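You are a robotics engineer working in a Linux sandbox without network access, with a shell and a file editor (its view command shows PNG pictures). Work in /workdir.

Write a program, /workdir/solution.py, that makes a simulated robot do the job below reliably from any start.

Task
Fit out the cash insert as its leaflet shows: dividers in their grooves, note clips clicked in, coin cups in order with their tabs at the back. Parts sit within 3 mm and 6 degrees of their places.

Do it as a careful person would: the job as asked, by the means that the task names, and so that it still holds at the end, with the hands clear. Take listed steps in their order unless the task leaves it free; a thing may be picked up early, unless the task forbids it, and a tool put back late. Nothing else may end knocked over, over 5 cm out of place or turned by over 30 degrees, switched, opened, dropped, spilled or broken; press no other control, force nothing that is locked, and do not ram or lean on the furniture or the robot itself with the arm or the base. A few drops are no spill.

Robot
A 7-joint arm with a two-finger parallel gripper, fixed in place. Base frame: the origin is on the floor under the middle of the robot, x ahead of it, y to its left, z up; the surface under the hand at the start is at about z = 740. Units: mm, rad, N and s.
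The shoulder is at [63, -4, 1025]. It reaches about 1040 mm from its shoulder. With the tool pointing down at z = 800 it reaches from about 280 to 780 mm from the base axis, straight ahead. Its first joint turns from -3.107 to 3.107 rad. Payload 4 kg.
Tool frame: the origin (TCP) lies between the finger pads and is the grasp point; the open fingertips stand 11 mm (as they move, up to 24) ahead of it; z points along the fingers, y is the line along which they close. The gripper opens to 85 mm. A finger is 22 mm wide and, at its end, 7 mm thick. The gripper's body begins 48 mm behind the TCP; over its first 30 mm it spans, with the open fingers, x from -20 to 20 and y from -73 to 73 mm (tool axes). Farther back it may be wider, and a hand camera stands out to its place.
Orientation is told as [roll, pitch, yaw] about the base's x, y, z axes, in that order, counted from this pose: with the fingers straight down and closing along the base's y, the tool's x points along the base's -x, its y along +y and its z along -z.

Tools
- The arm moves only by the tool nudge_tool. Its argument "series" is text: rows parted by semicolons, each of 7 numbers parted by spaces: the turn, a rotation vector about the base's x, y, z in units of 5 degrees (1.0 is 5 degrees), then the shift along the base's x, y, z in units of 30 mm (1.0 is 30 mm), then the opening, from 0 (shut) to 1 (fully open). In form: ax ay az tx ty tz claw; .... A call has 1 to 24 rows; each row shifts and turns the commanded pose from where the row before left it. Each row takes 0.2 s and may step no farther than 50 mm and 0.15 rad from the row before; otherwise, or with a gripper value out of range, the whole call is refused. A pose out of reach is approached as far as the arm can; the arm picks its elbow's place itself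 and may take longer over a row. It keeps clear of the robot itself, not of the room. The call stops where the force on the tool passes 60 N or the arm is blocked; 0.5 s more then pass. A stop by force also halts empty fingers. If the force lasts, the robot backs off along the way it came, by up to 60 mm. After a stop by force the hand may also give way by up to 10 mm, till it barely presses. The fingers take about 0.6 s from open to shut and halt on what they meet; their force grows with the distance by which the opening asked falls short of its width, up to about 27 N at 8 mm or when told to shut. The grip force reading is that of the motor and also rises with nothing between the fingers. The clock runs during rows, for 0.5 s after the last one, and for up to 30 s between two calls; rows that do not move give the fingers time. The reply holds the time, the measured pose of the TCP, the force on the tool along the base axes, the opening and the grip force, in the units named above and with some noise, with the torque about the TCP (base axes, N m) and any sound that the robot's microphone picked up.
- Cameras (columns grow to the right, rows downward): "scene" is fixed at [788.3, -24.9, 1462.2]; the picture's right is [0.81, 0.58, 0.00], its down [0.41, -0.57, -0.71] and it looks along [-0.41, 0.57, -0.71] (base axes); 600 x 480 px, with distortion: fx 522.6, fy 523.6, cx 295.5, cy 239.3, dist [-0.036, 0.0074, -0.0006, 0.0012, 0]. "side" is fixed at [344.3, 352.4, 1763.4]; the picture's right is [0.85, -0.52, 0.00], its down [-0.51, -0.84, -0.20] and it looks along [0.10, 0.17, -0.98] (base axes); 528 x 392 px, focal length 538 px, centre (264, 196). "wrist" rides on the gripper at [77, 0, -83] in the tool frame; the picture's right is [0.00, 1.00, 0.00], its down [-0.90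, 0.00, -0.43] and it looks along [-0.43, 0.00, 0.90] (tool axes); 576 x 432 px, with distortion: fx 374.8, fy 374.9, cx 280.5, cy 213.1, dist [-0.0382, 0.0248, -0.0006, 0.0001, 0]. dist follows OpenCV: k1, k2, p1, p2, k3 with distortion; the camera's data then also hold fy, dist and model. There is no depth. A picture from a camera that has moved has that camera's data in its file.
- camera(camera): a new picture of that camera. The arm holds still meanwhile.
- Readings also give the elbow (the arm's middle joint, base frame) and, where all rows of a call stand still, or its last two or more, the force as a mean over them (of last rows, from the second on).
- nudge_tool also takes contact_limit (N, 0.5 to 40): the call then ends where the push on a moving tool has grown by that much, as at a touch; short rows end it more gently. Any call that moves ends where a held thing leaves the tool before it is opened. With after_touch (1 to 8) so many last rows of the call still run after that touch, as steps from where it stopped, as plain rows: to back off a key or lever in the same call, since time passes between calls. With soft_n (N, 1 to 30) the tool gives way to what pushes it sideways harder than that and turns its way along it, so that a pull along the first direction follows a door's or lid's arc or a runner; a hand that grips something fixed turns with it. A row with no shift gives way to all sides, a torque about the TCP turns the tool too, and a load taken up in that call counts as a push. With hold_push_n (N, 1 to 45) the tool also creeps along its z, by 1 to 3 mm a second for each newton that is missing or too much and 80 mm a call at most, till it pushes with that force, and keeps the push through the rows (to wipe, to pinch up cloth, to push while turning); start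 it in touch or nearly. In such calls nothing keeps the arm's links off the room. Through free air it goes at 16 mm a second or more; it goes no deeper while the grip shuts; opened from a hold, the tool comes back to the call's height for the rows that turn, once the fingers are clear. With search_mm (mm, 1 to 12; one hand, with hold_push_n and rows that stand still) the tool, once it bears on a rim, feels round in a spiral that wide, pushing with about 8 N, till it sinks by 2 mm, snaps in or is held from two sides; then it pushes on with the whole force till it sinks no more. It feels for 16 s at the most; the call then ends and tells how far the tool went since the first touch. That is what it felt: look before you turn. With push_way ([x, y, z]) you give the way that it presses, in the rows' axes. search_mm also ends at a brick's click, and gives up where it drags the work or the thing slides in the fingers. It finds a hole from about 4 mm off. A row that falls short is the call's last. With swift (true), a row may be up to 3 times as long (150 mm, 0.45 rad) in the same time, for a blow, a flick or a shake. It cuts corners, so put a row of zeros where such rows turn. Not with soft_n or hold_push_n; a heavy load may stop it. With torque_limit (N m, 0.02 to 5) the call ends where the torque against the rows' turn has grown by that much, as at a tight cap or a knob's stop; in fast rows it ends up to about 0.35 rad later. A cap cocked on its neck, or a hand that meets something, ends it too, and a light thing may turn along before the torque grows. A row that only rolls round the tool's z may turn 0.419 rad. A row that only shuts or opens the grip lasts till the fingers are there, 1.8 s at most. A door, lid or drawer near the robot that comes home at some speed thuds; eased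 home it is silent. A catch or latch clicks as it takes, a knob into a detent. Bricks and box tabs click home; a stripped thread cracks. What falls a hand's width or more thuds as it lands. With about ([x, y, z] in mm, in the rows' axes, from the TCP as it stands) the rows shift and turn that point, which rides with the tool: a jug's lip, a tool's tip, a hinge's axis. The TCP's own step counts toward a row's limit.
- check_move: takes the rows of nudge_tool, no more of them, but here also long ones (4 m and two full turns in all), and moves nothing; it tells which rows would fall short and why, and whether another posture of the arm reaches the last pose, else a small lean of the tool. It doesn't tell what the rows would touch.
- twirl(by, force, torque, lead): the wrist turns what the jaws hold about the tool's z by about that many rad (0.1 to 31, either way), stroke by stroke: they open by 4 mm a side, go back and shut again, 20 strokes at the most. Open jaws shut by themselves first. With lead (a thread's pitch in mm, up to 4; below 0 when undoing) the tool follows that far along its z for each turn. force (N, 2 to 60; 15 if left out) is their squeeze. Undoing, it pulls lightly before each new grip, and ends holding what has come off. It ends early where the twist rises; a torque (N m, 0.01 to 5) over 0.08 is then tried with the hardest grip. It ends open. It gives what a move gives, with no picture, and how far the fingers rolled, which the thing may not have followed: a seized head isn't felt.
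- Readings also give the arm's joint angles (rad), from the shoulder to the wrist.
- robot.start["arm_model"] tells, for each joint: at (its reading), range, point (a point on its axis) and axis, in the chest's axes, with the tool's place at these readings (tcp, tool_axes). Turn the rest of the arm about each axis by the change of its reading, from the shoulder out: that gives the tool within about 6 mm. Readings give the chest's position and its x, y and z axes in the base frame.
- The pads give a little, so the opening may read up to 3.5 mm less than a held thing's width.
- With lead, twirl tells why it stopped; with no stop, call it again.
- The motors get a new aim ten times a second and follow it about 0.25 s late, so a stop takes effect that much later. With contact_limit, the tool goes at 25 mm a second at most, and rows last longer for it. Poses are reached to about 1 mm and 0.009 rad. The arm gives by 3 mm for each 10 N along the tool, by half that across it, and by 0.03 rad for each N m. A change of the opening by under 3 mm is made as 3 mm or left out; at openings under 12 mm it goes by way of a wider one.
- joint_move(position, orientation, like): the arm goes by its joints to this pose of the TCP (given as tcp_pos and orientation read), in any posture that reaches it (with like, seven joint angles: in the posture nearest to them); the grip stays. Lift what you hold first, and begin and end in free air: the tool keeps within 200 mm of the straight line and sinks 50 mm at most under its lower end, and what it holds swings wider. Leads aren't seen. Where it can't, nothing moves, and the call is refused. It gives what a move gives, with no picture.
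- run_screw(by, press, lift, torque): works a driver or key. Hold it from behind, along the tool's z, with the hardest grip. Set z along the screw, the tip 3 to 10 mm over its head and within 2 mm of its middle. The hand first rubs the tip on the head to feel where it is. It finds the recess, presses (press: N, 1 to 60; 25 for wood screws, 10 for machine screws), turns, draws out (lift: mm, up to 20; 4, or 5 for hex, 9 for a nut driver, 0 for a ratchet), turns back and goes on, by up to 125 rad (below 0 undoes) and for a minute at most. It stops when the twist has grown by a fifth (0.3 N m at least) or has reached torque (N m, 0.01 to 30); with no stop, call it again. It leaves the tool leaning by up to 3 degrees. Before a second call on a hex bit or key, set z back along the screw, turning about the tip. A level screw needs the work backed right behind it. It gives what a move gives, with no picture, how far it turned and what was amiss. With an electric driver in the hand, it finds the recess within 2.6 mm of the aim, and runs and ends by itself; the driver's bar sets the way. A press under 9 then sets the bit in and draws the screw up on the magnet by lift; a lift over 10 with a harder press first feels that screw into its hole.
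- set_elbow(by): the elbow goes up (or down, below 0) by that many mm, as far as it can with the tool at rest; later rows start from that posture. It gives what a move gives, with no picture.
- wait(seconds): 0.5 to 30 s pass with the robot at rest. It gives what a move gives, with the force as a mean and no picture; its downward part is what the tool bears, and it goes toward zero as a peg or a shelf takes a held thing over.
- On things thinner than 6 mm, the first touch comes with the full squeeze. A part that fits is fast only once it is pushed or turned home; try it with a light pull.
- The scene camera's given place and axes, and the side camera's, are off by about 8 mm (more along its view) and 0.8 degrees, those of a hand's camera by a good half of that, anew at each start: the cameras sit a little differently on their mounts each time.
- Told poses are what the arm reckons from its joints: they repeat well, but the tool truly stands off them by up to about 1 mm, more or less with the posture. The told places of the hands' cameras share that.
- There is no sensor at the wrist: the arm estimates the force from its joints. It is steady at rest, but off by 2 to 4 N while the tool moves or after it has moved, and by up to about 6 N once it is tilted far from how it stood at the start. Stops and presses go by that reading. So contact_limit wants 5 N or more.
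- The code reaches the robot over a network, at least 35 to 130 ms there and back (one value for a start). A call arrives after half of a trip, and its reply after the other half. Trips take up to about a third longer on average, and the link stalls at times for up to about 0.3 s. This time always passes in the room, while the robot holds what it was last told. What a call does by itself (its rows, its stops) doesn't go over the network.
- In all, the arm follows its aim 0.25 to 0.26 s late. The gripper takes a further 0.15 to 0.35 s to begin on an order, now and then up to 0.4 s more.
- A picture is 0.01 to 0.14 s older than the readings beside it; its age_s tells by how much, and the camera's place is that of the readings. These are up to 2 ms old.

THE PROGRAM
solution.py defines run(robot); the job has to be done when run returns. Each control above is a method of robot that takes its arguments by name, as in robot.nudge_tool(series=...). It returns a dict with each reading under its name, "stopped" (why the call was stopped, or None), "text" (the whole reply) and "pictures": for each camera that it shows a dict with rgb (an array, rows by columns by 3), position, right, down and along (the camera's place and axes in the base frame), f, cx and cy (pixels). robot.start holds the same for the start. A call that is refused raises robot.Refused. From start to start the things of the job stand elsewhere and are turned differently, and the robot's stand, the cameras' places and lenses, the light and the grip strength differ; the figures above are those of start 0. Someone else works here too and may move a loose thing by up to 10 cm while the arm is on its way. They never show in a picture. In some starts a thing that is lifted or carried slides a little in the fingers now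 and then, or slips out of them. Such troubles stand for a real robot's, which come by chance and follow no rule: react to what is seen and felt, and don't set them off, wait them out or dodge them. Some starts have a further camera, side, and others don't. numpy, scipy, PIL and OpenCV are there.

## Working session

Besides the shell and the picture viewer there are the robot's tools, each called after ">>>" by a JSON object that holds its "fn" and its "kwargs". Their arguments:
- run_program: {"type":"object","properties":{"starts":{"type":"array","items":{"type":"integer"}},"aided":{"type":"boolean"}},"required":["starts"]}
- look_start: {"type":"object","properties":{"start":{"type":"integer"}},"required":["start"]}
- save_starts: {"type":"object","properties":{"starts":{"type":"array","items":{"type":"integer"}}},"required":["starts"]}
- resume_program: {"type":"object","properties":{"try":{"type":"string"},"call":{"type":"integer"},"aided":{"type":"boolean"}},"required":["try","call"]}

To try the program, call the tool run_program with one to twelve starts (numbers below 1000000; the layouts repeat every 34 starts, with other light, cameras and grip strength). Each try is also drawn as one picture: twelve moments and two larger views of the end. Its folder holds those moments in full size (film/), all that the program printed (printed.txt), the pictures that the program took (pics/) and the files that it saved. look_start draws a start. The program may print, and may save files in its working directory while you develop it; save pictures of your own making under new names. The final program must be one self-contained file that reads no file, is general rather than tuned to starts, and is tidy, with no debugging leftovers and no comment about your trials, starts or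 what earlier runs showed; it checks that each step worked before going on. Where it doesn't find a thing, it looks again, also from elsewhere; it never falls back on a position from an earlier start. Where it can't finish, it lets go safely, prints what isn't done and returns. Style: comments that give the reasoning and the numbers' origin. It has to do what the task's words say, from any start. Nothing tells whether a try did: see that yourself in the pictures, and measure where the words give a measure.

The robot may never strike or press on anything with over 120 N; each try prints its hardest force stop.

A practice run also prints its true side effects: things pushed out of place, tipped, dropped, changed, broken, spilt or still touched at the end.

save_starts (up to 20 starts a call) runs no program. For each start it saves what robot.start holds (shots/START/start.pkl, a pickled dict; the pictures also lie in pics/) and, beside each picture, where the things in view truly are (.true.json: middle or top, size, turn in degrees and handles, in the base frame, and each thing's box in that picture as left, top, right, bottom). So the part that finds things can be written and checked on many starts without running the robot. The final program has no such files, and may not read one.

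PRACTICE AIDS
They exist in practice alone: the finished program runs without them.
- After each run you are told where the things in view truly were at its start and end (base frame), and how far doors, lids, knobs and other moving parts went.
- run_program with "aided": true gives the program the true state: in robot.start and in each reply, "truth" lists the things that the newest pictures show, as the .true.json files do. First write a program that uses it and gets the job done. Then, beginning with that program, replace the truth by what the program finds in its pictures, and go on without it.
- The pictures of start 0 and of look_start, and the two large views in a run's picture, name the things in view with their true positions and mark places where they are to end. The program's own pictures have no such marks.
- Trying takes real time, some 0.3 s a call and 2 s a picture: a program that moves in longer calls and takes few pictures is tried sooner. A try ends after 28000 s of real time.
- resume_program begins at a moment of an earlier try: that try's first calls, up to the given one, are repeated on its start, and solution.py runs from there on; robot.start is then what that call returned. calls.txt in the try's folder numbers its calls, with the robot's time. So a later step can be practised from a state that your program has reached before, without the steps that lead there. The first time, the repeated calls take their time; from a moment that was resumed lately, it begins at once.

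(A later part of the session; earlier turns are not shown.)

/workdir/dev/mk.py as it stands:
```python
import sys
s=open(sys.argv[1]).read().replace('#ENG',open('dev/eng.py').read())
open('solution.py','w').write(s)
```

```bash
cd /workdir && ls && wc -l src/*.py && cat mk.py && cat tmp/ed.py
```

```text
dev
mk.py
pics
runs
shots
solution.py
src
src_v1
src_v2
src_v3
src_v4
start0
tmp
  158 src/a_geo.py
  106 src/b_models.py
  405 src/c_vision.py
  145 src/d_arm.py
  173 src/e_parts.py
  271 src/f_world.py
  335 src/g_job.py
   73 src/z_dev.py
 1666 total
import sys
parts=['a_geo','b_models','c_vision','d_arm']+['e_parts','f_world','g_job']
final='final' in sys.argv
s=''.join(open(f'src/{p}.py').read() for p in parts)
if final: s=''.join(l for l in s.splitlines(True) if not l.rstrip().endswith('#D'))
else: s+=open('src/z_dev.py').read()
for a in sys.argv[1:]:
    if '=' in a: s+='\n'+a+'\n'
open('solution.py','w').write(s)
compile(s,'solution.py','exec')
def sub(f,old,new,count=1):
    s=open(f).read(); assert s.count(old)>=1,(f,old); open(f,'w').write(s.replace(old,new) if count==0 else s.replace(old,new,count))
def cut(f,a,b,new):
    s=open(f).read(); i=s.index(a); j=s.index(b,i) if b else len(s); open(f,'w').write(s[:i]+new+s[j:])
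A,B,C,D,P,W,J,DEV=['src/%s.py'%n for n in 'a_geo b_models c_vision d_arm e_parts f_world g_job z_dev'.split()]
```

```bash
cd /workdir && cat src/a_geo.py src/b_models.py
```

```text
"""Fits out the cash insert as its leaflet shows: dividers, note clips, coin cups.

Every thing is known by a small model of convex solids. A coarse search over colour maps
proposes poses, and fitting the model's edges to the wrist pictures makes them exact.
Lengths are mm, angles rad, forces N. A pose is a 4 x 4 matrix. A thing's own frame has
x to the right, y to the back and z up, as it sits in the insert.
"""
from collections import namedtuple
from itertools import product

import cv2
import numpy as np
from numpy.linalg import inv
from scipy.ndimage import gaussian_filter
from scipy.spatial.transform import Rotation


# ---------------------------------------------------------------- poses

def turn(vector):
    return Rotation.from_rotvec(vector).as_matrix()


def turn_vector(R):
    return Rotation.from_matrix(R).as_rotvec()


def pose(R=np.eye(3), t=(0, 0, 0)):
    T = np.eye(4)
    T[:3, :3], T[:3, 3] = R, t
    return T


def apply(T, points):
    return np.asarray(points, float) @ T[:3, :3].T + T[:3, 3]


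def nudge(v):
    """The pose of a shift v[:3] and a turn v[3:]."""
    return pose(turn(v[3:]), v[:3])


def shifted(T, by):
    return pose(T[:3, :3], T[:3, 3] + by)


def raised(T, by):
    return shifted(T, (0, 0, by))


def apart(A, B):
    """Distance and angle between two poses."""
    return (np.linalg.norm(A[:3, 3] - B[:3, 3]),
            np.linalg.norm(turn_vector(A[:3, :3].T @ B[:3, :3])))


def level(T, height):
    return pose(turn([0, 0, np.arctan2(T[1, 0], T[0, 0])]), (*T[:2, 3], height))


def unit(vectors):
    return vectors / np.linalg.norm(vectors, axis=-1, keepdims=True)


def wrap(angle):
    return (angle + np.pi) % (2 * np.pi) - np.pi


# ---------------------------------------------------------------- models

class Solid:
    """A convex solid between two rings of corners."""

    def __init__(self, lower, upper, colour, edges=True):
        lower, upper = np.array(lower, float), np.array(upper, float)
        self.corners = np.vstack([lower, upper])
        self.colour = colour
        sides = list(zip(lower, np.roll(lower, -1, 0), upper))
        self.planes = []
        for a, b, c in [lower[:3], upper[:3]] + sides:
            normal = np.cross(b - a, c - a)
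            normal *= np.sign(normal @ (a - self.corners.mean(0))) / np.linalg.norm(normal)
            self.planes.append([*normal, normal @ a])
        rings = [e for ring in (lower, upper) for e in zip(ring, np.roll(ring, -1, 0))]
        self.edges = rings + list(zip(lower, upper)) if edges else []

    def faces_at(self, point):
        """The normals of the two faces that meet at a point of an edge."""
        planes = np.array(self.planes)
        return planes[np.argsort(np.abs(planes @ [*point, -1]))[:2], :3]


def box(x, y, z, colour, edges=True):
    ring = [(x[0], y[0]), (x[1], y[0]), (x[1], y[1]), (x[0], y[1])]
    return Solid([(*p, z[0]) for p in ring], [(*p, z[1]) for p in ring], colour, edges)


def prism(half_width, outline, colour, edges=True):
    """An outline in y and z, drawn out along x."""
    return Solid([(-half_width, *p) for p in outline], [(half_width, *p) for p in outline],
                 colour, edges)


def rounded(y, z, cut):
    """A rectangle with its corners cut."""
    return [(y[0] + cut, z[0]), (y[1] - cut, z[0]), (y[1], z[0] + cut), (y[1], z[1] - cut),
            (y[1] - cut, z[1]), (y[0] + cut, z[1]), (y[0], z[1] - cut), (y[0], z[0] + cut)]


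class Shape:
    """Solids, with points spread along their edges.

    Light comes from above, so walls are darker than tops by the share that shade tells.
    Edges no higher than foot are left out.
    """

    def __init__(self, solids, spacing=3.0, shade=0.5, foot=-np.inf):
        self.shade = shade
        most = max(len(s.planes) for s in solids)
        self.planes = np.array([s.planes + s.planes[:1] * (most - len(s.planes))
                                for s in solids], np.float32)
        self.colours = np.array([s.colour for s in solids], float)
        self.corners = np.vstack([s.corners for s in solids])
        self.low, self.high = self.corners.min(0), self.corners.max(0)
        self.middle = (self.low + self.high) / 2
        self.radius = np.linalg.norm(self.corners, axis=1).max()
        points, ways, faces = [], [], []
        for solid in solids:
            for a, b in solid.edges:
                length = np.linalg.norm(b - a)
                if length <= 2.5 or max(a[2], b[2]) <= foot:
                    continue
                count = max(int(5 / spacing), int(length / spacing))
                points += [a + (b - a) * (k + 0.5) / count for k in range(count)]
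                ways += [(b - a) / length] * count
                faces += [solid.faces_at((a + b) / 2)] * count
        self.points, self.ways, self.faces = np.array(points), np.array(ways), np.array(faces)

    def distance(self, points):
        """About how far points lie outside the shape; below 0 inside."""
        planes = self.planes.transpose(1, 0, 2)
        beyond = planes[..., :3] @ np.asarray(points, np.float32).T - planes[..., 3:]
        return beyond.max(0).min(0)

    def cast(self, origin, rays):
        """Which rays pass near the shape; their depth, normal and colour where they hit."""
        normals = self.planes[..., :3]
        with np.errstate(divide='ignore', invalid='ignore'):
            a, b = (self.low - origin) / rays, (self.high - origin) / rays
            near = np.flatnonzero(np.minimum(a, b).max(1) <= np.maximum(a, b).min(1))
            slope = normals.transpose(1, 0, 2) @ rays[near].astype(np.float32).T
            depth = (self.planes[..., 3] - normals @ origin.astype(np.float32)).T[..., None] / slope
        entries = np.where(slope < 0, depth, -np.inf)
        enter, leave = entries.max(0), np.where(slope >= 0, depth, np.inf).min(0)
        enter[(enter > leave) | (enter <= 0)] = np.inf
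        solid, ray = enter.argmin(0), np.arange(len(near))
        face = entries[:, solid, ray].argmax(0)
        return near, enter[solid, ray], normals[solid, face], self.colours[solid]


# Colours are RGB of faces that look up, in a picture balanced so that the insert is DARK.
DARK, CREAM, BENCH, TRAY = (88, 87, 87), (205, 200, 180), (135, 155, 138), (122, 124, 128)
STEEL, ORANGE, HIDDEN = (205, 205, 200), (220, 125, 60), (np.nan,) * 3
# The leaflet's order of the cups, from left to right.
CUP_COLOURS = {'white': (205, 202, 190), 'yellow': (190, 150, 25), 'green': (50, 125, 60),
               'blue': (50, 95, 165), 'red': (165, 45, 45)}

# The sizes below are those of the things themselves, measured in close wrist pictures.
GROOVES = [66.5 * k for k in (-1, 0, 1)]
SOCKETS = [66.55 * k for k in (-1.5, -0.5, 0.5, 1.5)]
BAYS = [53.2 * k for k in (-2, -1, 0, 1, 2)]
FLOOR, RAIL = 6.0, 40.0     # the insert's floor and its back rail, above the bench
TRAY_FLOOR = 4.0


def insert_shape():
    """The insert; its origin is on the bench under its middle."""
    solids = [box((-138, 138), (-123.4, 126.5), (0, FLOOR), DARK),
              box((-138, 138), (-126, -123.4), (0, 34), CREAM),
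              box((-138, 138), (-123.4, -118.7), (0, 30), DARK),
              box((-133.2, 133.2), (-44.1, -36.8), (0, 32), DARK),
              box((-138, 138), (99.6, 109), (0, RAIL), DARK),
              box((-138, 138), (117.4, 126.5), (0, RAIL), DARK)]
    xs = [-138] + [x + side for x in SOCKETS for side in (-7.2, 7.2)] + [138]
    solids += [box(x, (109, 117.4), (0, RAIL), DARK) for x in zip(xs[::2], xs[1::2])]
    solids += [box((x - 7.2, x + 7.2), (109, 117.4), (0, 28), (44, 43, 43), False)
               for x in SOCKETS]
    solids += [box((x + 25.8, x + 27.4), (-118.7, -44.1), (0, 12.8), DARK) for x in BAYS[:-1]]
    for side in (-1, 1):
        solids.append(box((side * 133.15, side * 137.85), (-123.4, 99.6), (0, RAIL), DARK))
        solids += [box((x + side * 3.7, x + side * 5.25), y, (0, 32.3), DARK)
                   for x in GROOVES for y in ((-36.8, -30.3), (93.1, 99.6))]
    # Where its walls meet the bench, a shadow some 3 mm wide would be taken for the edge.
    return Shape(solids, foot=FLOOR)


def rack_shape():
    """The tray of the dividers and clips; its origin is on the bench under the clips' shelf."""
    solids = [box((-85, 85), (-130, 190), (0, TRAY_FLOOR), TRAY),
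              box((-80, 80), (-12, 12), (0, 38), TRAY)]
    solids += [box(x, (-130, 190), (0, 12), TRAY) for x in ((-85, -82), (82, 85))]
    solids += [box((-85, 85), y, (0, 12), TRAY) for y in ((-130, -127), (187, 190))]
    solids += [box((x - 4, x + 4), (y - 7, y + 7), (0, 16), TRAY)
               for x in (-48, 0, 48) for y in (65, 150)]
    return Shape(solids, foot=TRAY_FLOOR)


def cup_shape(colour):
    """A cup with slightly flaring walls and its tab; the origin is under its middle."""
    solids = [box((-22, 22), (-33, 33), (0, 2), tuple(0.8 * c for c in colour), False),
              box((-16.6, 16.6), (32.6, 35.2), (29, 50), colour)]
    rings = ((22.7, 34.4, 0), (24.75, 36, 30))
    for s in (-1, 1):
        solids.append(Solid(*[[(s * x, 2 - y, z), (s * x, y - 2, z), (s * (x - 2.6), y - 2, z),
                               (s * (x - 2.6), 2 - y, z)] for x, y, z in rings], colour))
        solids.append(Solid(*[[(2 - x, s * y, z), (x - 2, s * y, z), (x - 2, s * (y - 2.6), z),
                               (2 - x, s * (y - 2.6), z)] for x, y, z in rings], colour))
    return Shape(solids, 2.0)


INSERT, RACK = insert_shape(), rack_shape()
# A divider's origin is the middle of its lower edge.
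DIVIDER = Shape([prism(1.41, [(67.5, 0), (67.5, 36), (45.3, 50), (-45.3, 50), (-67.5, 36),
                              (-67.5, 0)], STEEL)], 1.6)
# A clip's origin is the middle of its head's underside, where the peg begins.
# Only the outlines of its head, peg and roller are used: the wires glint, and edges are round.
CLIP = Shape([prism(11.4, rounded((-9.8, 9.8), (0, 17.5), 1), ORANGE),
              box((-6.6, 6.6), (-3.6, 3.6), (-7.8, 0), ORANGE),
              prism(10.5, rounded((-81.8, -74.8), (-29, -22), 2), ORANGE)], 1.5, shade=0)
CUP_BODY = Shape([box((-24, 24), (-35, 35), (0, 30), DARK), box((-17, 17), (32, 35), (30, 50), DARK)])


def fingertip(width):
    """How far the fingertips stand ahead of the TCP: 24 mm shut, 11 mm open."""
    share = width / 85
    return 24.3 - 13.3 * (0.75 * share ** 2 + 0.25 * share ** 6)


def fingers(gap, *rings):
    """Both fingers in the tool frame, between cross-sections of half width, thickness and z."""
    def ring(side, x, thick, z):
        inner, outer = side * gap / 2, side * (gap / 2 + thick)
        return [(-x, inner, z), (x, inner, z), (x, outer, z), (-x, outer, z)]
    return [Solid(*[ring(side, *sizes) for sizes in rings], HIDDEN) for side in (-1, 1)]


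def finger_mask(width):
    """The fingers, a little too large: what they cover in a picture is not used."""
    tip = fingertip(width)
    return Shape(fingers(width - 1.4, (12.5, 11, tip + 1.5), (12.5, 21, tip - 37))
                 + fingers(width - 1.4, (16, 31, tip - 35), (22, 61, tip - 80)), 50)


def hand_points(width, opening):
    """Points on the outline of the hand and its camera, as it closes from opening on width.

    The 2 mm next to the part are left out, and the last 3 mm of the tips, which may touch.
    """
    tip, stroke = fingertip(width), (opening - width) / 2 - 2
    pads = fingers(width + 4, (11, 7 + stroke, tip - 3), (11, 12.5 + stroke, tip - 37))
    rest = fingers(opening, (16, 24, tip - 37), (20, 31, -48)) + [
        box((-20, 20), (-50, 50), (-78, -48), HIDDEN), box((-45, 45), (-45, 45), (-160, -78), HIDDEN),
        box((55, 97), (-45, 45), (-110, -75), HIDDEN)]
    return np.vstack([Shape(pads, 2.5).points, Shape(rest, 6).points])
```

```bash
cd /workdir && cat src/c_vision.py
```

```text
# ---------------------------------------------------------------- seeing

class View:
    """A picture with its camera. mount corrects the told camera pose, gain the colours."""

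    def __init__(self, picture, mount=np.eye(4), gain=1.0, fingers=()):
        self.image = cv2.GaussianBlur(picture['rgb'].astype(np.float32), (0, 0), 0.6)
        self.image *= np.float32(gain)
        u, _, vt = np.linalg.svd(np.array([picture['right'], picture['down'], picture['along']]).T)
        self.camera = pose(u @ vt, picture['position']) @ mount
        self.focal = np.array([picture['f'], picture.get('fy', picture['f'])])
        self.centre = np.array([picture['cx'], picture['cy']])
        self.dist = np.array(picture.get('dist', np.zeros(5)), float)
        self.fingers = list(fingers)

    def pixel(self, points):
        """Pixels of points given in the camera's frame."""
        z = np.maximum(points[..., 2], 1.0)
        x, y = points[..., 0] / z, points[..., 1] / z
        k1, k2, p1, p2, k3 = self.dist
        r = np.minimum(x * x + y * y, 2.0)
        g = 1 + r * (k1 + r * (k2 + r * k3))
        return np.stack([x * g + 2 * p1 * x * y + p2 * (r + 2 * x * x),
                         y * g + p1 * (r + 2 * y * y) + 2 * p2 * x * y], -1) * self.focal + self.centre

    def project(self, points):
        return self.pixel(apply(inv(self.camera), points))

    def shows(self, points):
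        """Which points lie within the picture."""
        pixels = self.project(points)
        return ((pixels > 0) & (pixels < self.image.shape[1::-1])).all(-1)

    def render(self, rays, scene, ground):
        """Depth and colour along rays."""
        depth = np.full(len(rays), np.inf)
        colour = np.tile(np.array(ground, float), (len(rays), 1))
        for shape, T in scene + self.fingers:
            M = inv(T) @ self.camera
            ray, hit, normal, paint = shape.cast(M[:3, 3], rays @ M[:3, :3].T)
            first = hit < depth[ray]
            depth[ray[first]] = hit[first]
            steep = 1 - np.clip(normal[first] @ T[2, :3], 0, 1)
            colour[ray[first]] = paint[first] * (1 - shape.shade * steep)[:, None]
        return depth, colour

    def rays(self, spacing):
        """A grid of rays over the picture."""
        rows, columns = np.mgrid[spacing / 2:self.image.shape[0]:spacing,
                                 spacing / 2:self.image.shape[1]:spacing]
        pixels = np.dstack([columns, rows]) - 0.5
        rays = np.dstack([(pixels - self.centre) / self.focal + 1e-6, np.ones(rows.shape)])
        rays[..., :2] += (pixels - self.pixel(rays)) / self.focal
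        return rays

    def depths(self, rays, scene):
        return self.render(rays.reshape(-1, 3), scene, BENCH)[0].reshape(rays.shape[:-1])

    def unexplained(self, paint, scene):
        """A map by paint, with NaN on the fingers and on known things of that paint.

        Also gives how far each pixel sees before it meets a known thing.
        """
        rays = self.rays(3)
        depth, colour = self.render(rays.reshape(-1, 3), scene, DARK)
        colour = colour.reshape(rays.shape).astype(np.float32)
        alike = cv2.dilate(np.float32(paint(np.nan_to_num(colour)) > 0.25), np.ones((3, 3)))
        known, depth = (cv2.resize(small, self.image.shape[1::-1], interpolation=cv2.INTER_NEAREST)
                        for small in (alike + np.isnan(colour[..., 0]), depth.reshape(alike.shape)))
        return np.float32(np.where(known > 0, np.nan, paint(self.image))), np.float32(depth)

    def surface(self, shape, T):
        """Points spread over what shows of a shape, and up to 3 pixels beyond its outline."""
        rays = self.rays(1.5)
        fingers, depth = self.depths(rays, []), self.depths(rays, [(shape, T)])
        depth = cv2.erode(np.where(depth < fingers, depth, 1e6), np.ones((5, 5)))
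        shows = depth < np.minimum(fingers, 1e6)
        return apply(self.camera, rays[shows] * depth[shows, None])

    def edges(self, shape, T, others, ground):
        """The shape's edge points that should show a clean step of colour.

        Gives the points, their pixels, the pixel direction across each edge and the step.
        """
        M = inv(self.camera) @ T
        Q = apply(M, shape.points)
        uv = self.pixel(Q)
        along = self.pixel(Q + 0.5 * shape.ways @ M[:3, :3].T) - uv
        length = np.linalg.norm(along, axis=1)
        limit = np.array(self.image.shape[1::-1]) - 5
        i = np.flatnonzero((Q[:, 2] > 30) & (uv > 4).all(1) & (uv < limit).all(1)
                           & (length * Q[:, 2] / self.focal[0] > 0.15))
        across = np.c_[-along[i, 1], along[i, 0]] / length[i, None]
        aside = np.c_[across / self.focal, np.zeros(len(i))]
        # Four rays astride the edge: the outer ones show whether another edge is too near.
        rays = np.vstack([Q[i] / Q[i, 2:] + gap * aside for gap in (-1.5, -0.05, 0.05, 1.5)])
        depth, colour = self.render(rays, [(shape, T)] + others, ground)
        depth, colour = depth.reshape(4, -1), colour.reshape(4, -1, 3)
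        before, size, after = np.linalg.norm(np.diff(colour, axis=0), axis=2)
        clean = ((np.abs(depth[1:3].min(0) - Q[i, 2]) < 0.7)
                 & (size > 0.11 * np.linalg.norm(colour[1] + colour[2], axis=1))
                 & (before < 0.3 * size) & (after < 0.3 * size))
        step = (colour[2] - colour[1])[clean] / size[clean, None]
        return apply(T, shape.points[i[clean]]), uv[i[clean]], across[clean], step

    def measure(self, shape, T, others, ground, reach):
        """Looks reach pixels to either side of each edge point for steps of its colour.

        Gives the points, how their pixels move with them, and for every half pixel across
        the edge how firmly a step lies there (0 to 1) and where exactly.
        """
        points, uv, across, step = self.edges(shape, T, others, ground)
        s = np.arange(-reach - 1.5, reach + 1.6, 0.5)
        if not len(points):
            return points, points, *np.zeros((2, 0, len(s) - 6))
        profile = 0
        for aside in (-1.2, 0, 1.2):
            at = (uv + aside * across[:, ::-1] * (1, -1))[:, None] + s[:, None] * across[:, None]
            profile += cv2.remap(self.image, at.astype(np.float32), None, cv2.INTER_CUBIC,
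                                 borderMode=cv2.BORDER_REPLICATE) / 3
        slope = np.einsum('nsc,nc->ns', profile[:, 2:] - profile[:, :-2], step)
        a, b, c = slope[:, 1:-3], slope[:, 2:-2], slope[:, 3:-1]
        # Grain makes steps of some 2 % of the brightness; one of 4 % counts half.
        contrast = np.maximum(b, 0) / (np.linalg.norm(profile[:, 3:-3], axis=2) + 40)
        firm = ((b >= a) & (b > c)) * contrast ** 2 / (contrast ** 2 + 0.04 ** 2)
        where = s[3:-3] + np.clip(0.25 * (a - c) / np.minimum(a - 2 * b + c, -1e-6), -0.25, 0.25)
        pull = np.stack([((self.project(points + 0.01 * e) - uv) * across).sum(1) / 0.01
                         for e in np.eye(3)], 1)
        return points, pull, firm, where


def lines_of(image):
    """Each pixel's edge as a complex number, of size up to 1 and at twice the edge's angle.

    So it doesn't matter which side is the brighter one.
    """
    image = np.log(image + 30)
    slope = cv2.Sobel(image, -1, 1, 0) + 1j * cv2.Sobel(image, -1, 0, 1)
    return (slope ** 2).sum(2) / ((np.abs(slope) ** 2).sum(2) + 0.15)


def sample(lines, pixels):
    if not pixels.size:
        return np.zeros(pixels.shape[:-1])
    at = pixels.reshape(-1, *pixels.shape[-2:]).astype(np.float32)
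    both = cv2.remap(np.dstack([lines.real, lines.imag]), at, None, cv2.INTER_LINEAR)
    return (both @ [1, 1j]).reshape(pixels.shape[:-1])


def jacobian(points, pull, frame):
    """Pixel offsets for each of the six small motions of a frame."""
    pull = pull @ frame[:3, :3]
    return np.c_[pull, np.cross(apply(inv(frame), points), pull)]


TRIALS = np.random.default_rng(0).normal(size=(3000, 6)) * np.linspace(0, 1, 3000)[:, None] ** 0.3


def pair(J, firm, where, reach, stiffness, change=0.0):
    """Picks the step in the picture that belongs to each edge point; gives offsets and weights.

    Walls have edges side by side, so the nearest step is often the wrong one. Instead, many
    small motions of the whole shape are tried, and the one that meets the most steps decides.
    """
    blur = max(0.8, reach / 7)
    row, expected = np.arange(len(J)), np.zeros(len(J))
    if reach > 2 and len(J):
        s = np.arange(firm.shape[1]) / 2
        support = np.minimum(firm @ np.exp(-0.5 * ((s - s[:, None]) / blur) ** 2), 1)
        likely = inv(J.T @ J / len(J) / (reach / 3) ** 2 + np.diag(stiffness))
        motions = TRIALS @ np.linalg.cholesky(likely).T
        columns = np.clip(np.rint(2 * (motions @ J.T + reach)), 0, len(s) - 1).astype(int)
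        votes = support[row, columns].sum(1) - 0.5 * (change + motions) ** 2 @ stiffness
        expected = J @ motions[votes.argmax()]
    weight = firm / (1 + ((where - expected[:, None]) / (1.5 * blur)) ** 2) ** 2
    best = weight.argmax(1)
    return where[row, best], weight[row, best]


def fit(views, shape, start, spread, others=(), ground=TRAY, reaches=(8, 4, 2, 2), frame=None):
    """Fits a shape's edges to the views; gives its pose and the share of edges that agree.

    spread is how far the pose may be off in each of the six motions of frame.
    """
    frame = start if frame is None else frame
    stiffness = 1 / np.array(spread, float) ** 2
    change, T, weight = np.zeros(6), start, []
    for reach in reaches:
        found = zip(*[view.measure(shape, T, list(others), ground, reach) for view in views])
        points, pull, firm, where = map(np.concatenate, found)
        J = jacobian(points, pull, frame @ nudge(change))
        offset, weight = pair(J, firm, where, reach, stiffness, change)
        change += np.linalg.solve(J.T @ (J * weight[:, None]) + np.diag(stiffness),
                                  J.T @ (weight * offset) - stiffness * change)
        T = frame @ nudge(change) @ inv(frame) @ start
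    return T, np.sum(weight) / (len(weight) + 8)


def surest(fits):
    return max(fits, key=lambda found: found[1], default=(None, 0))


def best_fit(views, shape, starts, *args, **kwargs):
    return surest(fit(views, shape, start, *args, **kwargs) for start in starts)


def calibrate(views, start):
    """Finds the wrist camera's true mount and the insert's pose together.

    The mount is off by some 5 mm and 0.01 rad; each arm pose by about 0.2 mm more.
    """
    told = [view.camera for view in views]
    stiffness = 1 / np.r_[[5] * 3, [0.01] * 3, 30, 30, 0.5, 1e-4, 1e-4, 1,
                          ([0.2] * 3 + [5e-4] * 3) * len(views)] ** 2
    x = np.zeros(len(stiffness))
    loose = 1 / np.array([8, 8, 8, 0.01, 0.01, 0.02]) ** 2
    for reach in (20, 12, 6, 4, 2, 2):
        H, g, T = np.diag(stiffness), -stiffness * x, start @ nudge(x[6:12])
        for k, view in enumerate(views):
            own = slice(12 + 6 * k, 18 + 6 * k)
            view.camera = told[k] @ nudge(x[:6]) @ nudge(x[own])
            points, pull, firm, where = view.measure(INSERT, T, [], BENCH, reach)
            J = np.zeros((len(points), len(x)))
            J[:, :6] = J[:, own] = -jacobian(points, pull, view.camera)
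            J[:, 6:12] = jacobian(points, pull, T)
            offset, weight = pair(J[:, 6:12], firm, where, reach, loose)
            H += J.T @ (J * weight[:, None])
            g += J.T @ (weight * offset)
        x += np.linalg.solve(H, g)
    return nudge(x[:6]), start @ nudge(x[6:12])


def grid(radius, cell):
    """The points of a level square round the origin."""
    line = cell * np.arange(-round(radius / cell), round(radius / cell) + 1.0)
    return np.stack(np.meshgrid(line, line, [0.0]), -1)[:, :, 0]


def peaks(score, rest, ground, count, extent):
    """The best poses with their scores; score maps the ground for each yaw of the pose rest.

    Peaks within extent of a better one belong to the same thing.
    """
    poses = [pose(turn([0, 0, k * np.pi / 36])) @ rest for k in range(72)]
    best, which = np.full(ground.shape[:2], -np.inf), np.zeros(ground.shape[:2], int)
    for k, T in enumerate(poses):
        scores = score(T)
        which[scores > best] = k
        best = np.maximum(best, scores)
    found = []
    while len(found) < count and best.max() > 0.06:
        i = np.unravel_index(best.argmax(), best.shape)
        T = shifted(poses[which[i]], ground[i])
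        found.append((T, best[i]))
        best[(np.abs((ground - ground[i]) @ T[:3, :3]) < extent).all(2)] = -np.inf
    return found


def search_lines(view, shape, height, centre, radius, count):
    """Coarse poses of a large thing, by the directions of its level edges at about this height."""
    ground, size = grid(radius, 2.5) + centre, round(shape.radius / 5)
    laid = cv2.remap(view.image, np.float32(view.project(ground + (0, 0, height))), None,
                     cv2.INTER_LINEAR, borderMode=cv2.BORDER_REPLICATE)
    lines = np.complex64(gaussian_filter(lines_of(laid), 1.5)[::2, ::2])
    flat = (shape.ways[:, 2] == 0) & (shape.points[:, 2] > FLOOR)

    def score(T):
        x, y, _ = np.int32(np.rint(apply(T, shape.points[flat]) / 5) + size).T
        kernel = np.zeros((2 * size + 1,) * 2, np.complex64)
        kernel[y, x] = (apply(T, shape.ways[flat]) @ [1j, -1, 0]) ** 2
        return sum(cv2.filter2D(part(lines), -1, part(kernel), borderType=cv2.BORDER_CONSTANT)
                   for part in (np.real, np.imag)) / np.count_nonzero(kernel)

    return peaks(score, np.eye(4), ground[::2, ::2], count, 40)


def search_colour(views, maps, body, rest, heights, centre, radius, count):
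    """Coarse poses of a part that stands within radius of centre, each with a score up to 1.

    The maps tell from 0 to 1 how much each pixel of a view looks like the part. Laid onto
    level planes at the given heights, the least of all maps is high only where the part can be.
    Its cross-sections are slid over these: inside should be high, a ring round it low.
    """
    ground, patch = grid(radius, 2) + centre, grid(body.radius + 12, 2)
    planes = [np.nan_to_num(np.fmin.reduce(
        [cv2.remap(picture, np.float32(view.project(ground + (0, 0, z))), None, cv2.INTER_LINEAR,
                   borderValue=np.nan) for view, picture in zip(views, maps)]), nan=0.2)
              for z in heights]

    def score(T):
        outside = [body.distance(apply(inv(T), patch.reshape(-1, 3) + (0, 0, z))) > 1 for z in heights]
        away = np.array([cv2.distanceTransform(np.uint8(o).reshape(patch.shape[:2]), cv2.DIST_L2, 3)
                         for o in outside])
        inside, ring = away == 0, (away > 1.5) & (away < 5)
        kernels = np.float32(inside / inside.sum() - ring / ring.sum())
        return sum(cv2.filter2D(plane, -1, kernel, borderType=cv2.BORDER_REPLICATE)
                   for plane, kernel in zip(planes, kernels))

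    return peaks(score, rest, ground, count, np.maximum(20, (body.high - body.low) / 3))


class Tumble:
    """Looks for a thing that may lie in any way, by the contrast across its outline.

    Each view's map is drawn out along its rays through a block of cells; lengths are in cells.
    """

    CELL, SIZE = 2.0, (140, 140, 60)

    def __init__(self, views, paint, body, scene, centre):
        self.corner = centre - self.CELL * np.array([self.SIZE[0] / 2, self.SIZE[1] / 2, 4])
        self.blocks = np.array([self.block(view, paint, scene) for view in views])
        self.cameras = [(view.camera[:3, 3] - self.corner) / self.CELL for view in views]
        some = np.linspace(0, len(body.points) - 1, 150).astype(int)
        self.middle, self.faces = body.middle, body.faces[some]
        self.points = (body.points[some] - body.middle) / self.CELL

    def block(self, view, paint, scene):
        Q = apply(inv(view.camera), self.corner + self.CELL * np.indices(self.SIZE).reshape(3, -1).T)
        at = np.float32(view.pixel(Q)).reshape(self.SIZE[0], -1, 2)
        value, depth = (cv2.remap(picture, at, None, cv2.INTER_NEAREST, borderValue=np.nan).ravel()
                        for picture in view.unexplained(paint, scene))
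        # Faces in shade count in full. What can't be seen counts a little, as it may be the thing.
        seen = (Q[:, 2] < depth + 2) & np.isfinite(value)
        return np.float32(np.where(seen, np.minimum(2.5 * value, 1), 0.3)).reshape(self.SIZE)

    def score(self, blocks, gap, R, t):
        """The mean contrast, gap inside and outside the outline, for many poses."""
        out = gap * unit(self.faces.sum(1))
        at = np.float32(R) @ np.float32([self.points - out, self.points + out]).reshape(-1, 3).T
        at = np.int32(at + np.float32(t[..., None] + 0.5)).transpose(1, 0, 2)
        cells = np.ravel_multi_index(at, self.SIZE, mode='clip').reshape(len(t), 2, -1)
        total = 0
        for block, camera in zip(blocks, self.cameras):
            look = np.einsum('nij,ni->nj', R, camera - t)
            outline = (look @ self.faces[:, 0].T) * (look @ self.faces[:, 1].T) < 0
            inside, outside = block.ravel()[cells].transpose(1, 0, 2)
            total += ((inside - outside) * outline).sum(1) / outline.sum(1)
        return total / len(blocks)

    def poses(self, count, throws=30000):
        """Throws the thing at random onto the cells that all views agree on; the best throws
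        are then improved by ever smaller random steps. Gives unlike poses with their scores."""
        rng = np.random.default_rng(0)
        chance = np.float64(self.blocks.min(0).ravel()) ** 8 + 1e-12
        cells = np.unravel_index(rng.choice(chance.size, throws, p=chance / chance.sum()), self.SIZE)
        R = Rotation.random(throws, rng).as_matrix()
        within = rng.choice(self.points, throws) * rng.random((throws, 1)) ** 0.3
        t = np.transpose(cells) - np.einsum('nij,nj->ni', R, within)
        radius = np.linalg.norm(self.points, axis=1).mean()
        for blur, keep in ((2.5, 1500), (1.4, 500), (0.7, 200)):
            blocks = gaussian_filter(self.blocks, (0, blur, blur, blur))
            scores = self.score(blocks, 1.2 * blur, R, t)
            best = np.argsort(-scores)[:keep]
            R, t, scores = R[best], t[best], scores[best]
            for _ in range(100):
                step = blur * rng.normal(size=(keep, 6)) * rng.random((keep, 1))
                R_new, t_new = R @ turn(step[:, 3:] * 2 / radius), t + step[:, :3]
                new = self.score(blocks, 1.2 * blur, R_new, t_new)
                up = new > scores
                R[up], t[up], scores[up] = R_new[up], t_new[up], new[up]
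        found = []
        for i in np.argsort(-scores):
            T = pose(R[i], self.corner + self.CELL * t[i])
            if all(np.greater(apart(T, other), (10, 0.3)).any() for other, _ in found):
                found.append((T, scores[i]))
        return [(T @ pose(t=-self.middle), score) for T, score in found[:count]]


def paleness(image):
    """Steel and white are bright even in their weakest colour, and a little warm in tint.

    The trays are bluish and the bench is green. Thin rims are widened a little.
    """
    r, g, b = np.log(cv2.GaussianBlur(image, (0, 0), 0.8) + 10).transpose(2, 0, 1)
    least = cv2.dilate(image.min(2), np.ones((2, 2)))
    terms = [np.log(least / 70 + 1e-3) / 1.2, (0.09 - np.abs(g - (r + b) / 2)) / 0.04,
             (r - b + 0.04) / 0.04, (0.3 - r + b) / 0.1]
    return np.clip(terms, 0, 1).prod(0)


def ridges(image):
    """Thin bright lines of any tint, such as rims. Broad white things, like paper, don't count."""
    least = np.log(image.min(2) + 10)
    ridge = cv2.dilate(cv2.morphologyEx(least, cv2.MORPH_TOPHAT, np.ones((9, 9))), np.ones((2, 2)))
    return np.clip(ridge / 0.35, 0, 1) * np.clip((least - np.log(90)) / 0.4, 0, 1)


def hue_of(degrees, saturation):
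    """A map of one hue. Ratios of the colours are used, as they don't change with the light."""
    def paint(image):
        r, g, b = np.log(image + 10).transpose(2, 0, 1)
        tint = (r - g) / 2 ** 0.5 + 1j * (r + g - 2 * b) / 6 ** 0.5
        off = np.angle(tint * np.exp(-1j * np.radians(degrees))) / np.radians(14)
        return np.clip(3 * np.abs(tint) / saturation - 1, 0, 1) * np.exp(-off ** 4)
    return paint


def orangeness(image):
    """Glare drives the red of a clip's top to the picture's limit and leaves it a pale yellow."""
    r, _, b = np.log(image + 10).transpose(2, 0, 1)
    glare = (r > r.max() - 0.04) * np.clip((r - b - 0.12) / 0.08, 0, 1)
    return np.maximum(hue_of(59, 0.55)(image), glare)
```

```bash
cd /workdir && cat src/d_arm.py src/e_parts.py
```

```text
# ---------------------------------------------------------------- the arm

# Fingers down, closing along x, with the wrist camera on the side of +y.
DOWN = np.array([[0, 1.0, 0], [1, 0, 0], [0, 0, -1]])
CAMERA_AT, CAMERA_LOOKS = np.array([77, 0, -83.0]), np.array([-0.43, 0, 0.903])
STRAIGHT_DOWN = 0.44    # the lean of the hand at which its camera looks straight down
# From the arm's model: the wrist's centre lies 309.5 mm behind the TCP.
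WRIST, UPPER_ARM, FOREARM = (0, 0, -309.5), 420, 315


def hand(yaw, lean):
    """The hand with its camera on the back side of a thing at yaw, leaning its tips that way."""
    return turn([0, 0, yaw]) @ turn([lean, 0, 0]) @ DOWN


def withdrawn(tool, by):
    """The tool drawn back as steeply upward as the faces of its fingers allow."""
    return shifted(tool, by * unit((0, 0, 1) - tool[2, 1] * tool[:3, 1]))


class Arm:
    def __init__(self, robot):
        self.robot, self.now = robot, robot.start
        self.shoulder = np.add(robot.start['arm_model']['point'][1], robot.start['chest position'])
        self.opening = 85.0
        self.mount, self.gain = np.eye(4), 1.0
        self.heard = ''

    @property
    def tool(self):
        R = Rotation.from_euler('xyz', self.now['orientation']).as_matrix()
        return pose(R @ np.diag([-1.0, 1, -1]), self.now['tcp_pos'])

    @property
    def width(self):
        return self.now['grip_width']

    def reaches(self, T):
        """Whether the arm gets there with its elbow up, and no joint close to its limit."""
        span = apply(T, WRIST) - self.shoulder
        length, way = np.linalg.norm(span), unit(span)
        if not 255 < length < 715:
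            return False
        along = (length ** 2 + UPPER_ARM ** 2 - FOREARM ** 2) / (2 * length)
        elbow = along * way + np.sqrt(UPPER_ARM ** 2 - along ** 2) * unit((0, 0, 1) - way[2] * way)
        return (span - elbow) @ T[:3, 2] > FOREARM * np.cos(1.96) and abs(self.spin(T)) < 2.9

    def outward(self, point):
        """The yaw at which a thing at this point has its back away from the robot."""
        x, y = point[:2] - self.shoulder[:2]
        return np.arctan2(-x, y)

    def spin(self, T):
        """How far the camera's side of the hand is turned from outward."""
        return wrap(np.arctan2(T[1, 1], T[0, 1]) - self.outward(T[:3, 3]))

    def move(self, *goals, step=45, opening=None, rest=1, **options):
        """Goes in straight lines through the goals, then rests so many rows.

        Gives the reason for a stop, or None.
        """
        if opening is not None:
            self.opening = opening
        rows, at = [], self.tool
        for goal in goals:
            shift, spin = goal[:3, 3] - at[:3, 3], turn_vector(goal[:3, :3] @ at[:3, :3].T)
            count = int(max(np.linalg.norm(shift) / step, np.linalg.norm(spin) / 0.14)) + 1
            rows += [np.r_[spin / np.radians(5), shift / 30] / count] * count
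            at = goal
        rows += [np.zeros(6)] * rest
        for first in range(0, len(rows), 24):
            series = '; '.join(' '.join(f'{v:.4f}' for v in (*row, self.opening / 85))
                               for row in rows[first:first + 24])
            self.now = self.robot.nudge_tool(series=series, **options)
            self.heard += str(self.now.get('heard', ''))
            if self.now['stopped']:
                break
        return self.now['stopped']

    def rise(self, by, **options):
        return self.move(raised(self.tool, by), **options)

    def unwind(self):
        """Takes the posture with the elbow up and the wrist unwound.

        That may swing the hand about, so it is done high up and near the robot.
        """
        yaw = self.outward(self.tool[:3, 3])
        place = self.shoulder + turn([0, 0, yaw]) @ (0, 450, 80)
        self.rise(np.clip(place[2] - self.tool[2, 3], 0, 100), rest=0)
        self.move(pose(self.tool[:3, :3], place))
        angles = Rotation.from_matrix(hand(yaw, 0.3) @ np.diag([-1.0, 1, -1])).as_euler('xyz')
        try:
            self.now = self.robot.joint_move(position=place.tolist(), orientation=angles.tolist(),
                                             like=[yaw + np.pi / 2, 0.2, 0, 1.6, 0, 1.0, 0])
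        except self.robot.Refused:
            self.now = self.robot.set_elbow(by=200)
        log('UNWIND', self.now['joint angles'])  #D

    def way_to(self, goal, height):
        """The poses on the way to goal, with the TCP at least at this height between them."""
        here = self.tool
        start, end = (raised(T, max(0, height - T[2, 3])) for T in (here, goal))
        way = [start] if start[2, 3] > here[2, 3] + 3 else []
        # The last joint ends where the camera faces the robot, so the hand never turns through
        # there: half way it has the mean of its two turns, counted from outward.
        spins, middle = (self.spin(start), self.spin(end)), (start[:3, 3] + end[:3, 3]) / 2
        if abs(spins[0] - spins[1]) > 2:
            way.append(pose(hand(self.outward(middle) + np.mean(spins), 0.2), middle))
        return way + ([end, goal] if end[2, 3] > goal[2, 3] else [goal])

    def travel(self, goal, height, **options):
        """Goes to goal at this height or above, unwinding if it falls short; tells if it arrived."""
        if self.move(*self.way_to(goal, height), **options):
            return False
        if not self.at(goal):
            log('fell short', apart(self.tool, goal), self.now['text'][:300])  #D
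            self.unwind()
            self.move(*self.way_to(goal, height), **options)
        return self.at(goal)

    @property
    def twisted(self):
        """With the shoulder or the wrist turned over, joints soon run into their limits."""
        angles = self.now['joint angles']
        return angles[1] < -0.05 or angles[5] < 0 and abs(angles[4]) > 1.4

    def at(self, goal):
        distance, angle = apart(self.tool, goal)
        return distance < 5 and angle < 0.05

    def viewpoint(self, point, distance, spin=0.0, lean=STRAIGHT_DOWN, roll=0.0):
        """A pose in reach from which the camera sees point; spin is counted from outward."""
        for further in np.arange(0, 0.8, 0.05):
            R = turn([0, 0, self.outward(point)]) @ turn([0, roll, 0]) @ turn([further, 0, 0]) @ hand(spin, lean)
            T = pose(R, point - R @ (CAMERA_AT + distance * CAMERA_LOOKS))
            if self.reaches(T):
                break
        return T

    def look(self):
        picture = self.robot.camera(camera='wrist')['pictures']['wrist']
        return View(picture, self.mount, self.gain, [(finger_mask(self.width), self.tool)])


# ---------------------------------------------------------------- the parts

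FLIP = pose(turn([0, 0, np.pi]))
X, Y, Z = np.eye(3)
LEANS = [sign * twentieths / 20 for twentieths in range(2, 20) for sign in (1, -1)]


class Pinch:
    """A way to hold a part: the fingers come from the side of up and close along across.

    They cover the point at, where the part is width wide, and their tips reach depth past it.
    """

    def __init__(self, at, depth, width, opening, across=X, up=Z, most_lean=1):
        self.frame = pose(np.transpose([across, np.cross(up, across), up]), at)
        self.depth, self.width, self.opening = depth, width, opening
        self.hand = hand_points(width, opening)
        self.leans = [lean for lean in LEANS if abs(lean) <= most_lean]

    def grasp(self, lean, side):
        """The tool's pose on the part, with the camera behind it (side 0) or before it (pi)."""
        R = hand(side, lean)
        # A leaning finger, 22 mm wide, reaches lower with one corner of its tip.
        tips = (0, np.cos(side) * self.depth * np.tan(lean), 11 * abs(np.sin(lean)) - self.depth)
        return self.frame @ pose(R, tips - R[:, 2] * fingertip(self.width))


class Part:
    """One part and its slot, which is its pose in the insert's frame when it is home.

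    standing is its pose over the bench in its tray, with the heights at which it shows best.
    The first pinch is the usual one; the others are for a part that has fallen. If none of
    them takes it home at once, it is put at one of its stages and taken anew from there.
    """

    alike = 1               # how many parts look the same
    sure = 0.25             # the share of its edges that have to show
    likely = 0.78           # the least sum of that share and the score of its colour
    twins = [np.eye(4)]     # poses that a coarse search can't tell apart
    symmetries = [np.eye(4)]
    stages = []

    def middle(self, T):
        return apply(T, self.shape.middle)


def on_end(foot, way):
    """The two poses of a divider that stands on its end and leans toward way."""
    lean = turn(0.11 * np.cross(Z, way))
    turns = [lean @ np.transpose([face, Z, np.cross(face, Z)]) for face in (way, -way)]
    return [pose(R, (*foot, FLOOR) - R @ (0, -67.5, 25)) for R in turns]


class Divider(Part):
    kind, alike = 'divider', 3
    sure, likely = 0.6, 0.95    # any pale straight edge, such as the leaflet's, explains half of it
    shape = body = outline = DIVIDER
    paints = [paleness, ridges]
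    standing = pose(t=(0, 0, TRAY_FLOOR)), [53]
    twins = [pose(t=(0, y, 0)) for y in (0, -14, 14)]
    symmetries = [np.eye(4), FLIP]
    # By its faces, and deep, so that it has far to go before it slides out.
    # One that lies flat can only be taken by its long edges, with the tips about level.
    pinches = [Pinch((0, 0, 28), 20, 3, 20), Pinch((0, 0, 22), 20, 3, 20, up=-Z)] + [
        Pinch((0, y, 25), depth, 50, 62, Z, up, most_lean)
        for depth, most_lean in ((8, 1), (2.5, 0.1)) for y in (0, -25, 25) for up in (X, -X)]
    # It is laid across the walls of the coin bays, where the fingers have room beneath it. From
    # there it is stood on its end, some 3.5 mm off the rail, the cross wall or a side wall.
    stages = [pose(turn([0, side * np.pi / 2, 0]), (x - 25 * side, -81.4, 35))
              for side in (-1, 1) for x in (0, -53.2, 53.2)]
    stages += sum([on_end((x, y), way) for y, way in ((94.5, Y), (-32.5, -Y))
                   for x in (-102, 102, -33.25, 33.25)]
                  + [on_end((128 * side, 30), side * X) for side in (-1, 1)], [])
    hover = 85          # clear of the rail however far it has slid

    def __init__(self, number):
        self.name, self.slot = f'divider {number + 1}', pose(t=(GROOVES[number], 31.4, FLOOR))


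class Clip(Part):
    kind, alike = 'clip', 4
    shape = body = outline = CLIP
    paints = [orangeness]
    standing = pose(turn([0.055, 0, 0]), (0, 0, 38.8)), [54, 10]
    # By the sides of its head: in the tray the heads stand only 16 mm apart. Else by the head's
    # front and back, above the wires; upside down by its peg; lying on its side by its roller.
    pinches = [Pinch((0, 0, 9), 6, 24, 28), Pinch((0, 0, 14), 3, 20, 28, Y),
               Pinch((0, 0, -4), 3, 7.2, 14, Y, -Z)] + [
        Pinch((4 * side, -78.3, -25.5), 4, 7, 14, turn([0.3, 0, 0]) @ Z, side * X) for side in (-1, 1)]
    # Its stages are on its tray, between the holders that the dividers have left. There it can
    # rest on its peg and roller, or on its side. One that is upside down is let go a third of
    # a turn from upright, and rolls onto its side.
    stages = [pose(turn([0, 0, k * np.pi / 2]) @ turn([0, roll, 0]) @ turn([-0.26, 0, 0]),
                   (*place, TRAY_FLOOR + height))
              for k, place in enumerate([(24, 107), (-35, 107), (24, 97), (35, 107)])
              for roll, height in ((0, 9), (1.57, 12), (-1.57, 12), (2.15, 26), (-2.15, 26))]
    hover = 18          # its peg, 8 mm long, is then 10 mm over the rail

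    def __init__(self, number):
        self.name, self.slot = f'note clip {number + 1}', pose(t=(SOCKETS[number], 113.2, RAIL))


class Cup(Part):
    outline = CUP_BODY
    standing = pose(t=(0, 0, TRAY_FLOOR)), [33, 50]
    twins = [np.eye(4), FLIP]
    # By the edges of its tab, above its neighbours' rims; else by the tab's faces, or its body.
    pinches = [Pinch((0, 32.5, 38), 6, 34, 43), Pinch((0, 33.9, 40), 6, 3, 14, Y)] + [
        Pinch((0, 0, 15 + 9 * up), 6, width, width + 11, across, up * Z)
        for up in (1, -1) for width, across in ((72, Y), (49, X))]
    hover = 42
    HUES = {'yellow': (79, 1.0), 'green': (165, 0.35), 'blue': (-113, 0.42), 'red': (33, 0.68)}

    def __init__(self, number):
        colour = list(CUP_COLOURS)[number]
        self.name = self.kind = f'{colour} coin cup'
        self.slot = pose(t=(BAYS[number], -81.4, FLOOR))
        # Held round its body, it is let go a little over its bay, either way round.
        # One that is upside down is first laid there on its side.
        lying = [pose(turn([0, side * np.pi / 2, 0]), (-25 * side, 0, 25)) for side in (-1, 1)]
        self.stages = [raised(self.slot @ T, by) for T in self.twins + lying for by in (8, 20)]
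        self.shape = cup_shape(CUP_COLOURS[colour])
        # Inside, the white cup is no brighter than the tray; only its rim stands out.
        self.paints, self.body = (([hue_of(*self.HUES[colour])], CUP_BODY) if colour in self.HUES
                                  else ([paleness, ridges], self.shape))


# A part at the pose start is taken with this pinch and grasp, and brought to slot.
Move = namedtuple('Move', 'start pinch grasp slot')


class Grip:
    """A part in the fingers on its way to slot; held is its pose in the tool frame.

    A part that slides goes about straight down, and tips about the line along which the fingers
    close. Its edges are noted in a picture taken at the grasp, and looked for again in later ones.
    """

    SLIDES = np.array([(0, 0, z) for z in np.arange(-4, 8.1, 0.5)] + [
        (0, slant * z, z) for z in range(-5, -21, -1) for slant in np.linspace(-0.25, 0.25, 5)])
    TIPS = np.radians(np.arange(-25, 25.1, 0.5))

    def __init__(self, part, move, held, tool, view):
        self.part, self.pinch, self.slot = part, move.pinch, move.slot
        self.held = self.first = held
        self.aside = np.zeros(3)
        pads = (0, 0, fingertip(self.pinch.width) - self.pinch.depth / 2)
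        self.pivot = pose((held @ self.pinch.frame)[:3, :3], pads)
        points = view.surface(part.shape, tool @ held)
        lines = sample(lines_of(view.image), view.project(points))
        keep = np.argsort(-np.abs(lines))[:1500]
        self.points, self.lines = apply(inv(tool @ held), points[keep]), lines[keep]

    def slid(self, by, tip):
        return self.pivot @ nudge([*by, tip, 0, 0]) @ inv(self.pivot) @ self.first

    def update(self, tool, view):
        if self.pinch in Divider.pinches[:2]:
            return      # of a divider held by its faces only the edge shows; its slide is felt
        lines, slides = lines_of(view.image), self.SLIDES[:, None] @ (tool @ self.pivot)[:3, :3].T
        tipped = [apply(tool @ self.slid((0, 0, 0), tip), self.points) for tip in self.TIPS]
        scores = np.real([sample(lines, view.project(points + slides)) @ self.lines.conj()
                          for points in tipped]) / (np.sum(np.abs(self.lines) ** 2) + 1)
        # Shadows move too, so a slide has to fit clearly better than none. A rise with a tip
        # looks much like a drop, but is less likely.
        rise, tip = self.SLIDES[:, 2], np.abs(self.TIPS[:, None])
        scores += 0.08 * np.exp(-(rise / 4) ** 2 - (tip / 0.07) ** 2)
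        scores -= 0.015 * np.maximum(rise - 1.5, 0) + 0.1 * tip
        i, j = np.unravel_index(scores.argmax(), scores.shape)
        self.held = self.slid(self.SLIDES[j], self.TIPS[i])
        log('  in hand', -self.SLIDES[j, 2], round(np.degrees(self.TIPS[i]), 1), round(scores.max(), 2), round(scores[50, 8], 2), true_part(None, self.part, tool @ self.held))  #D
```

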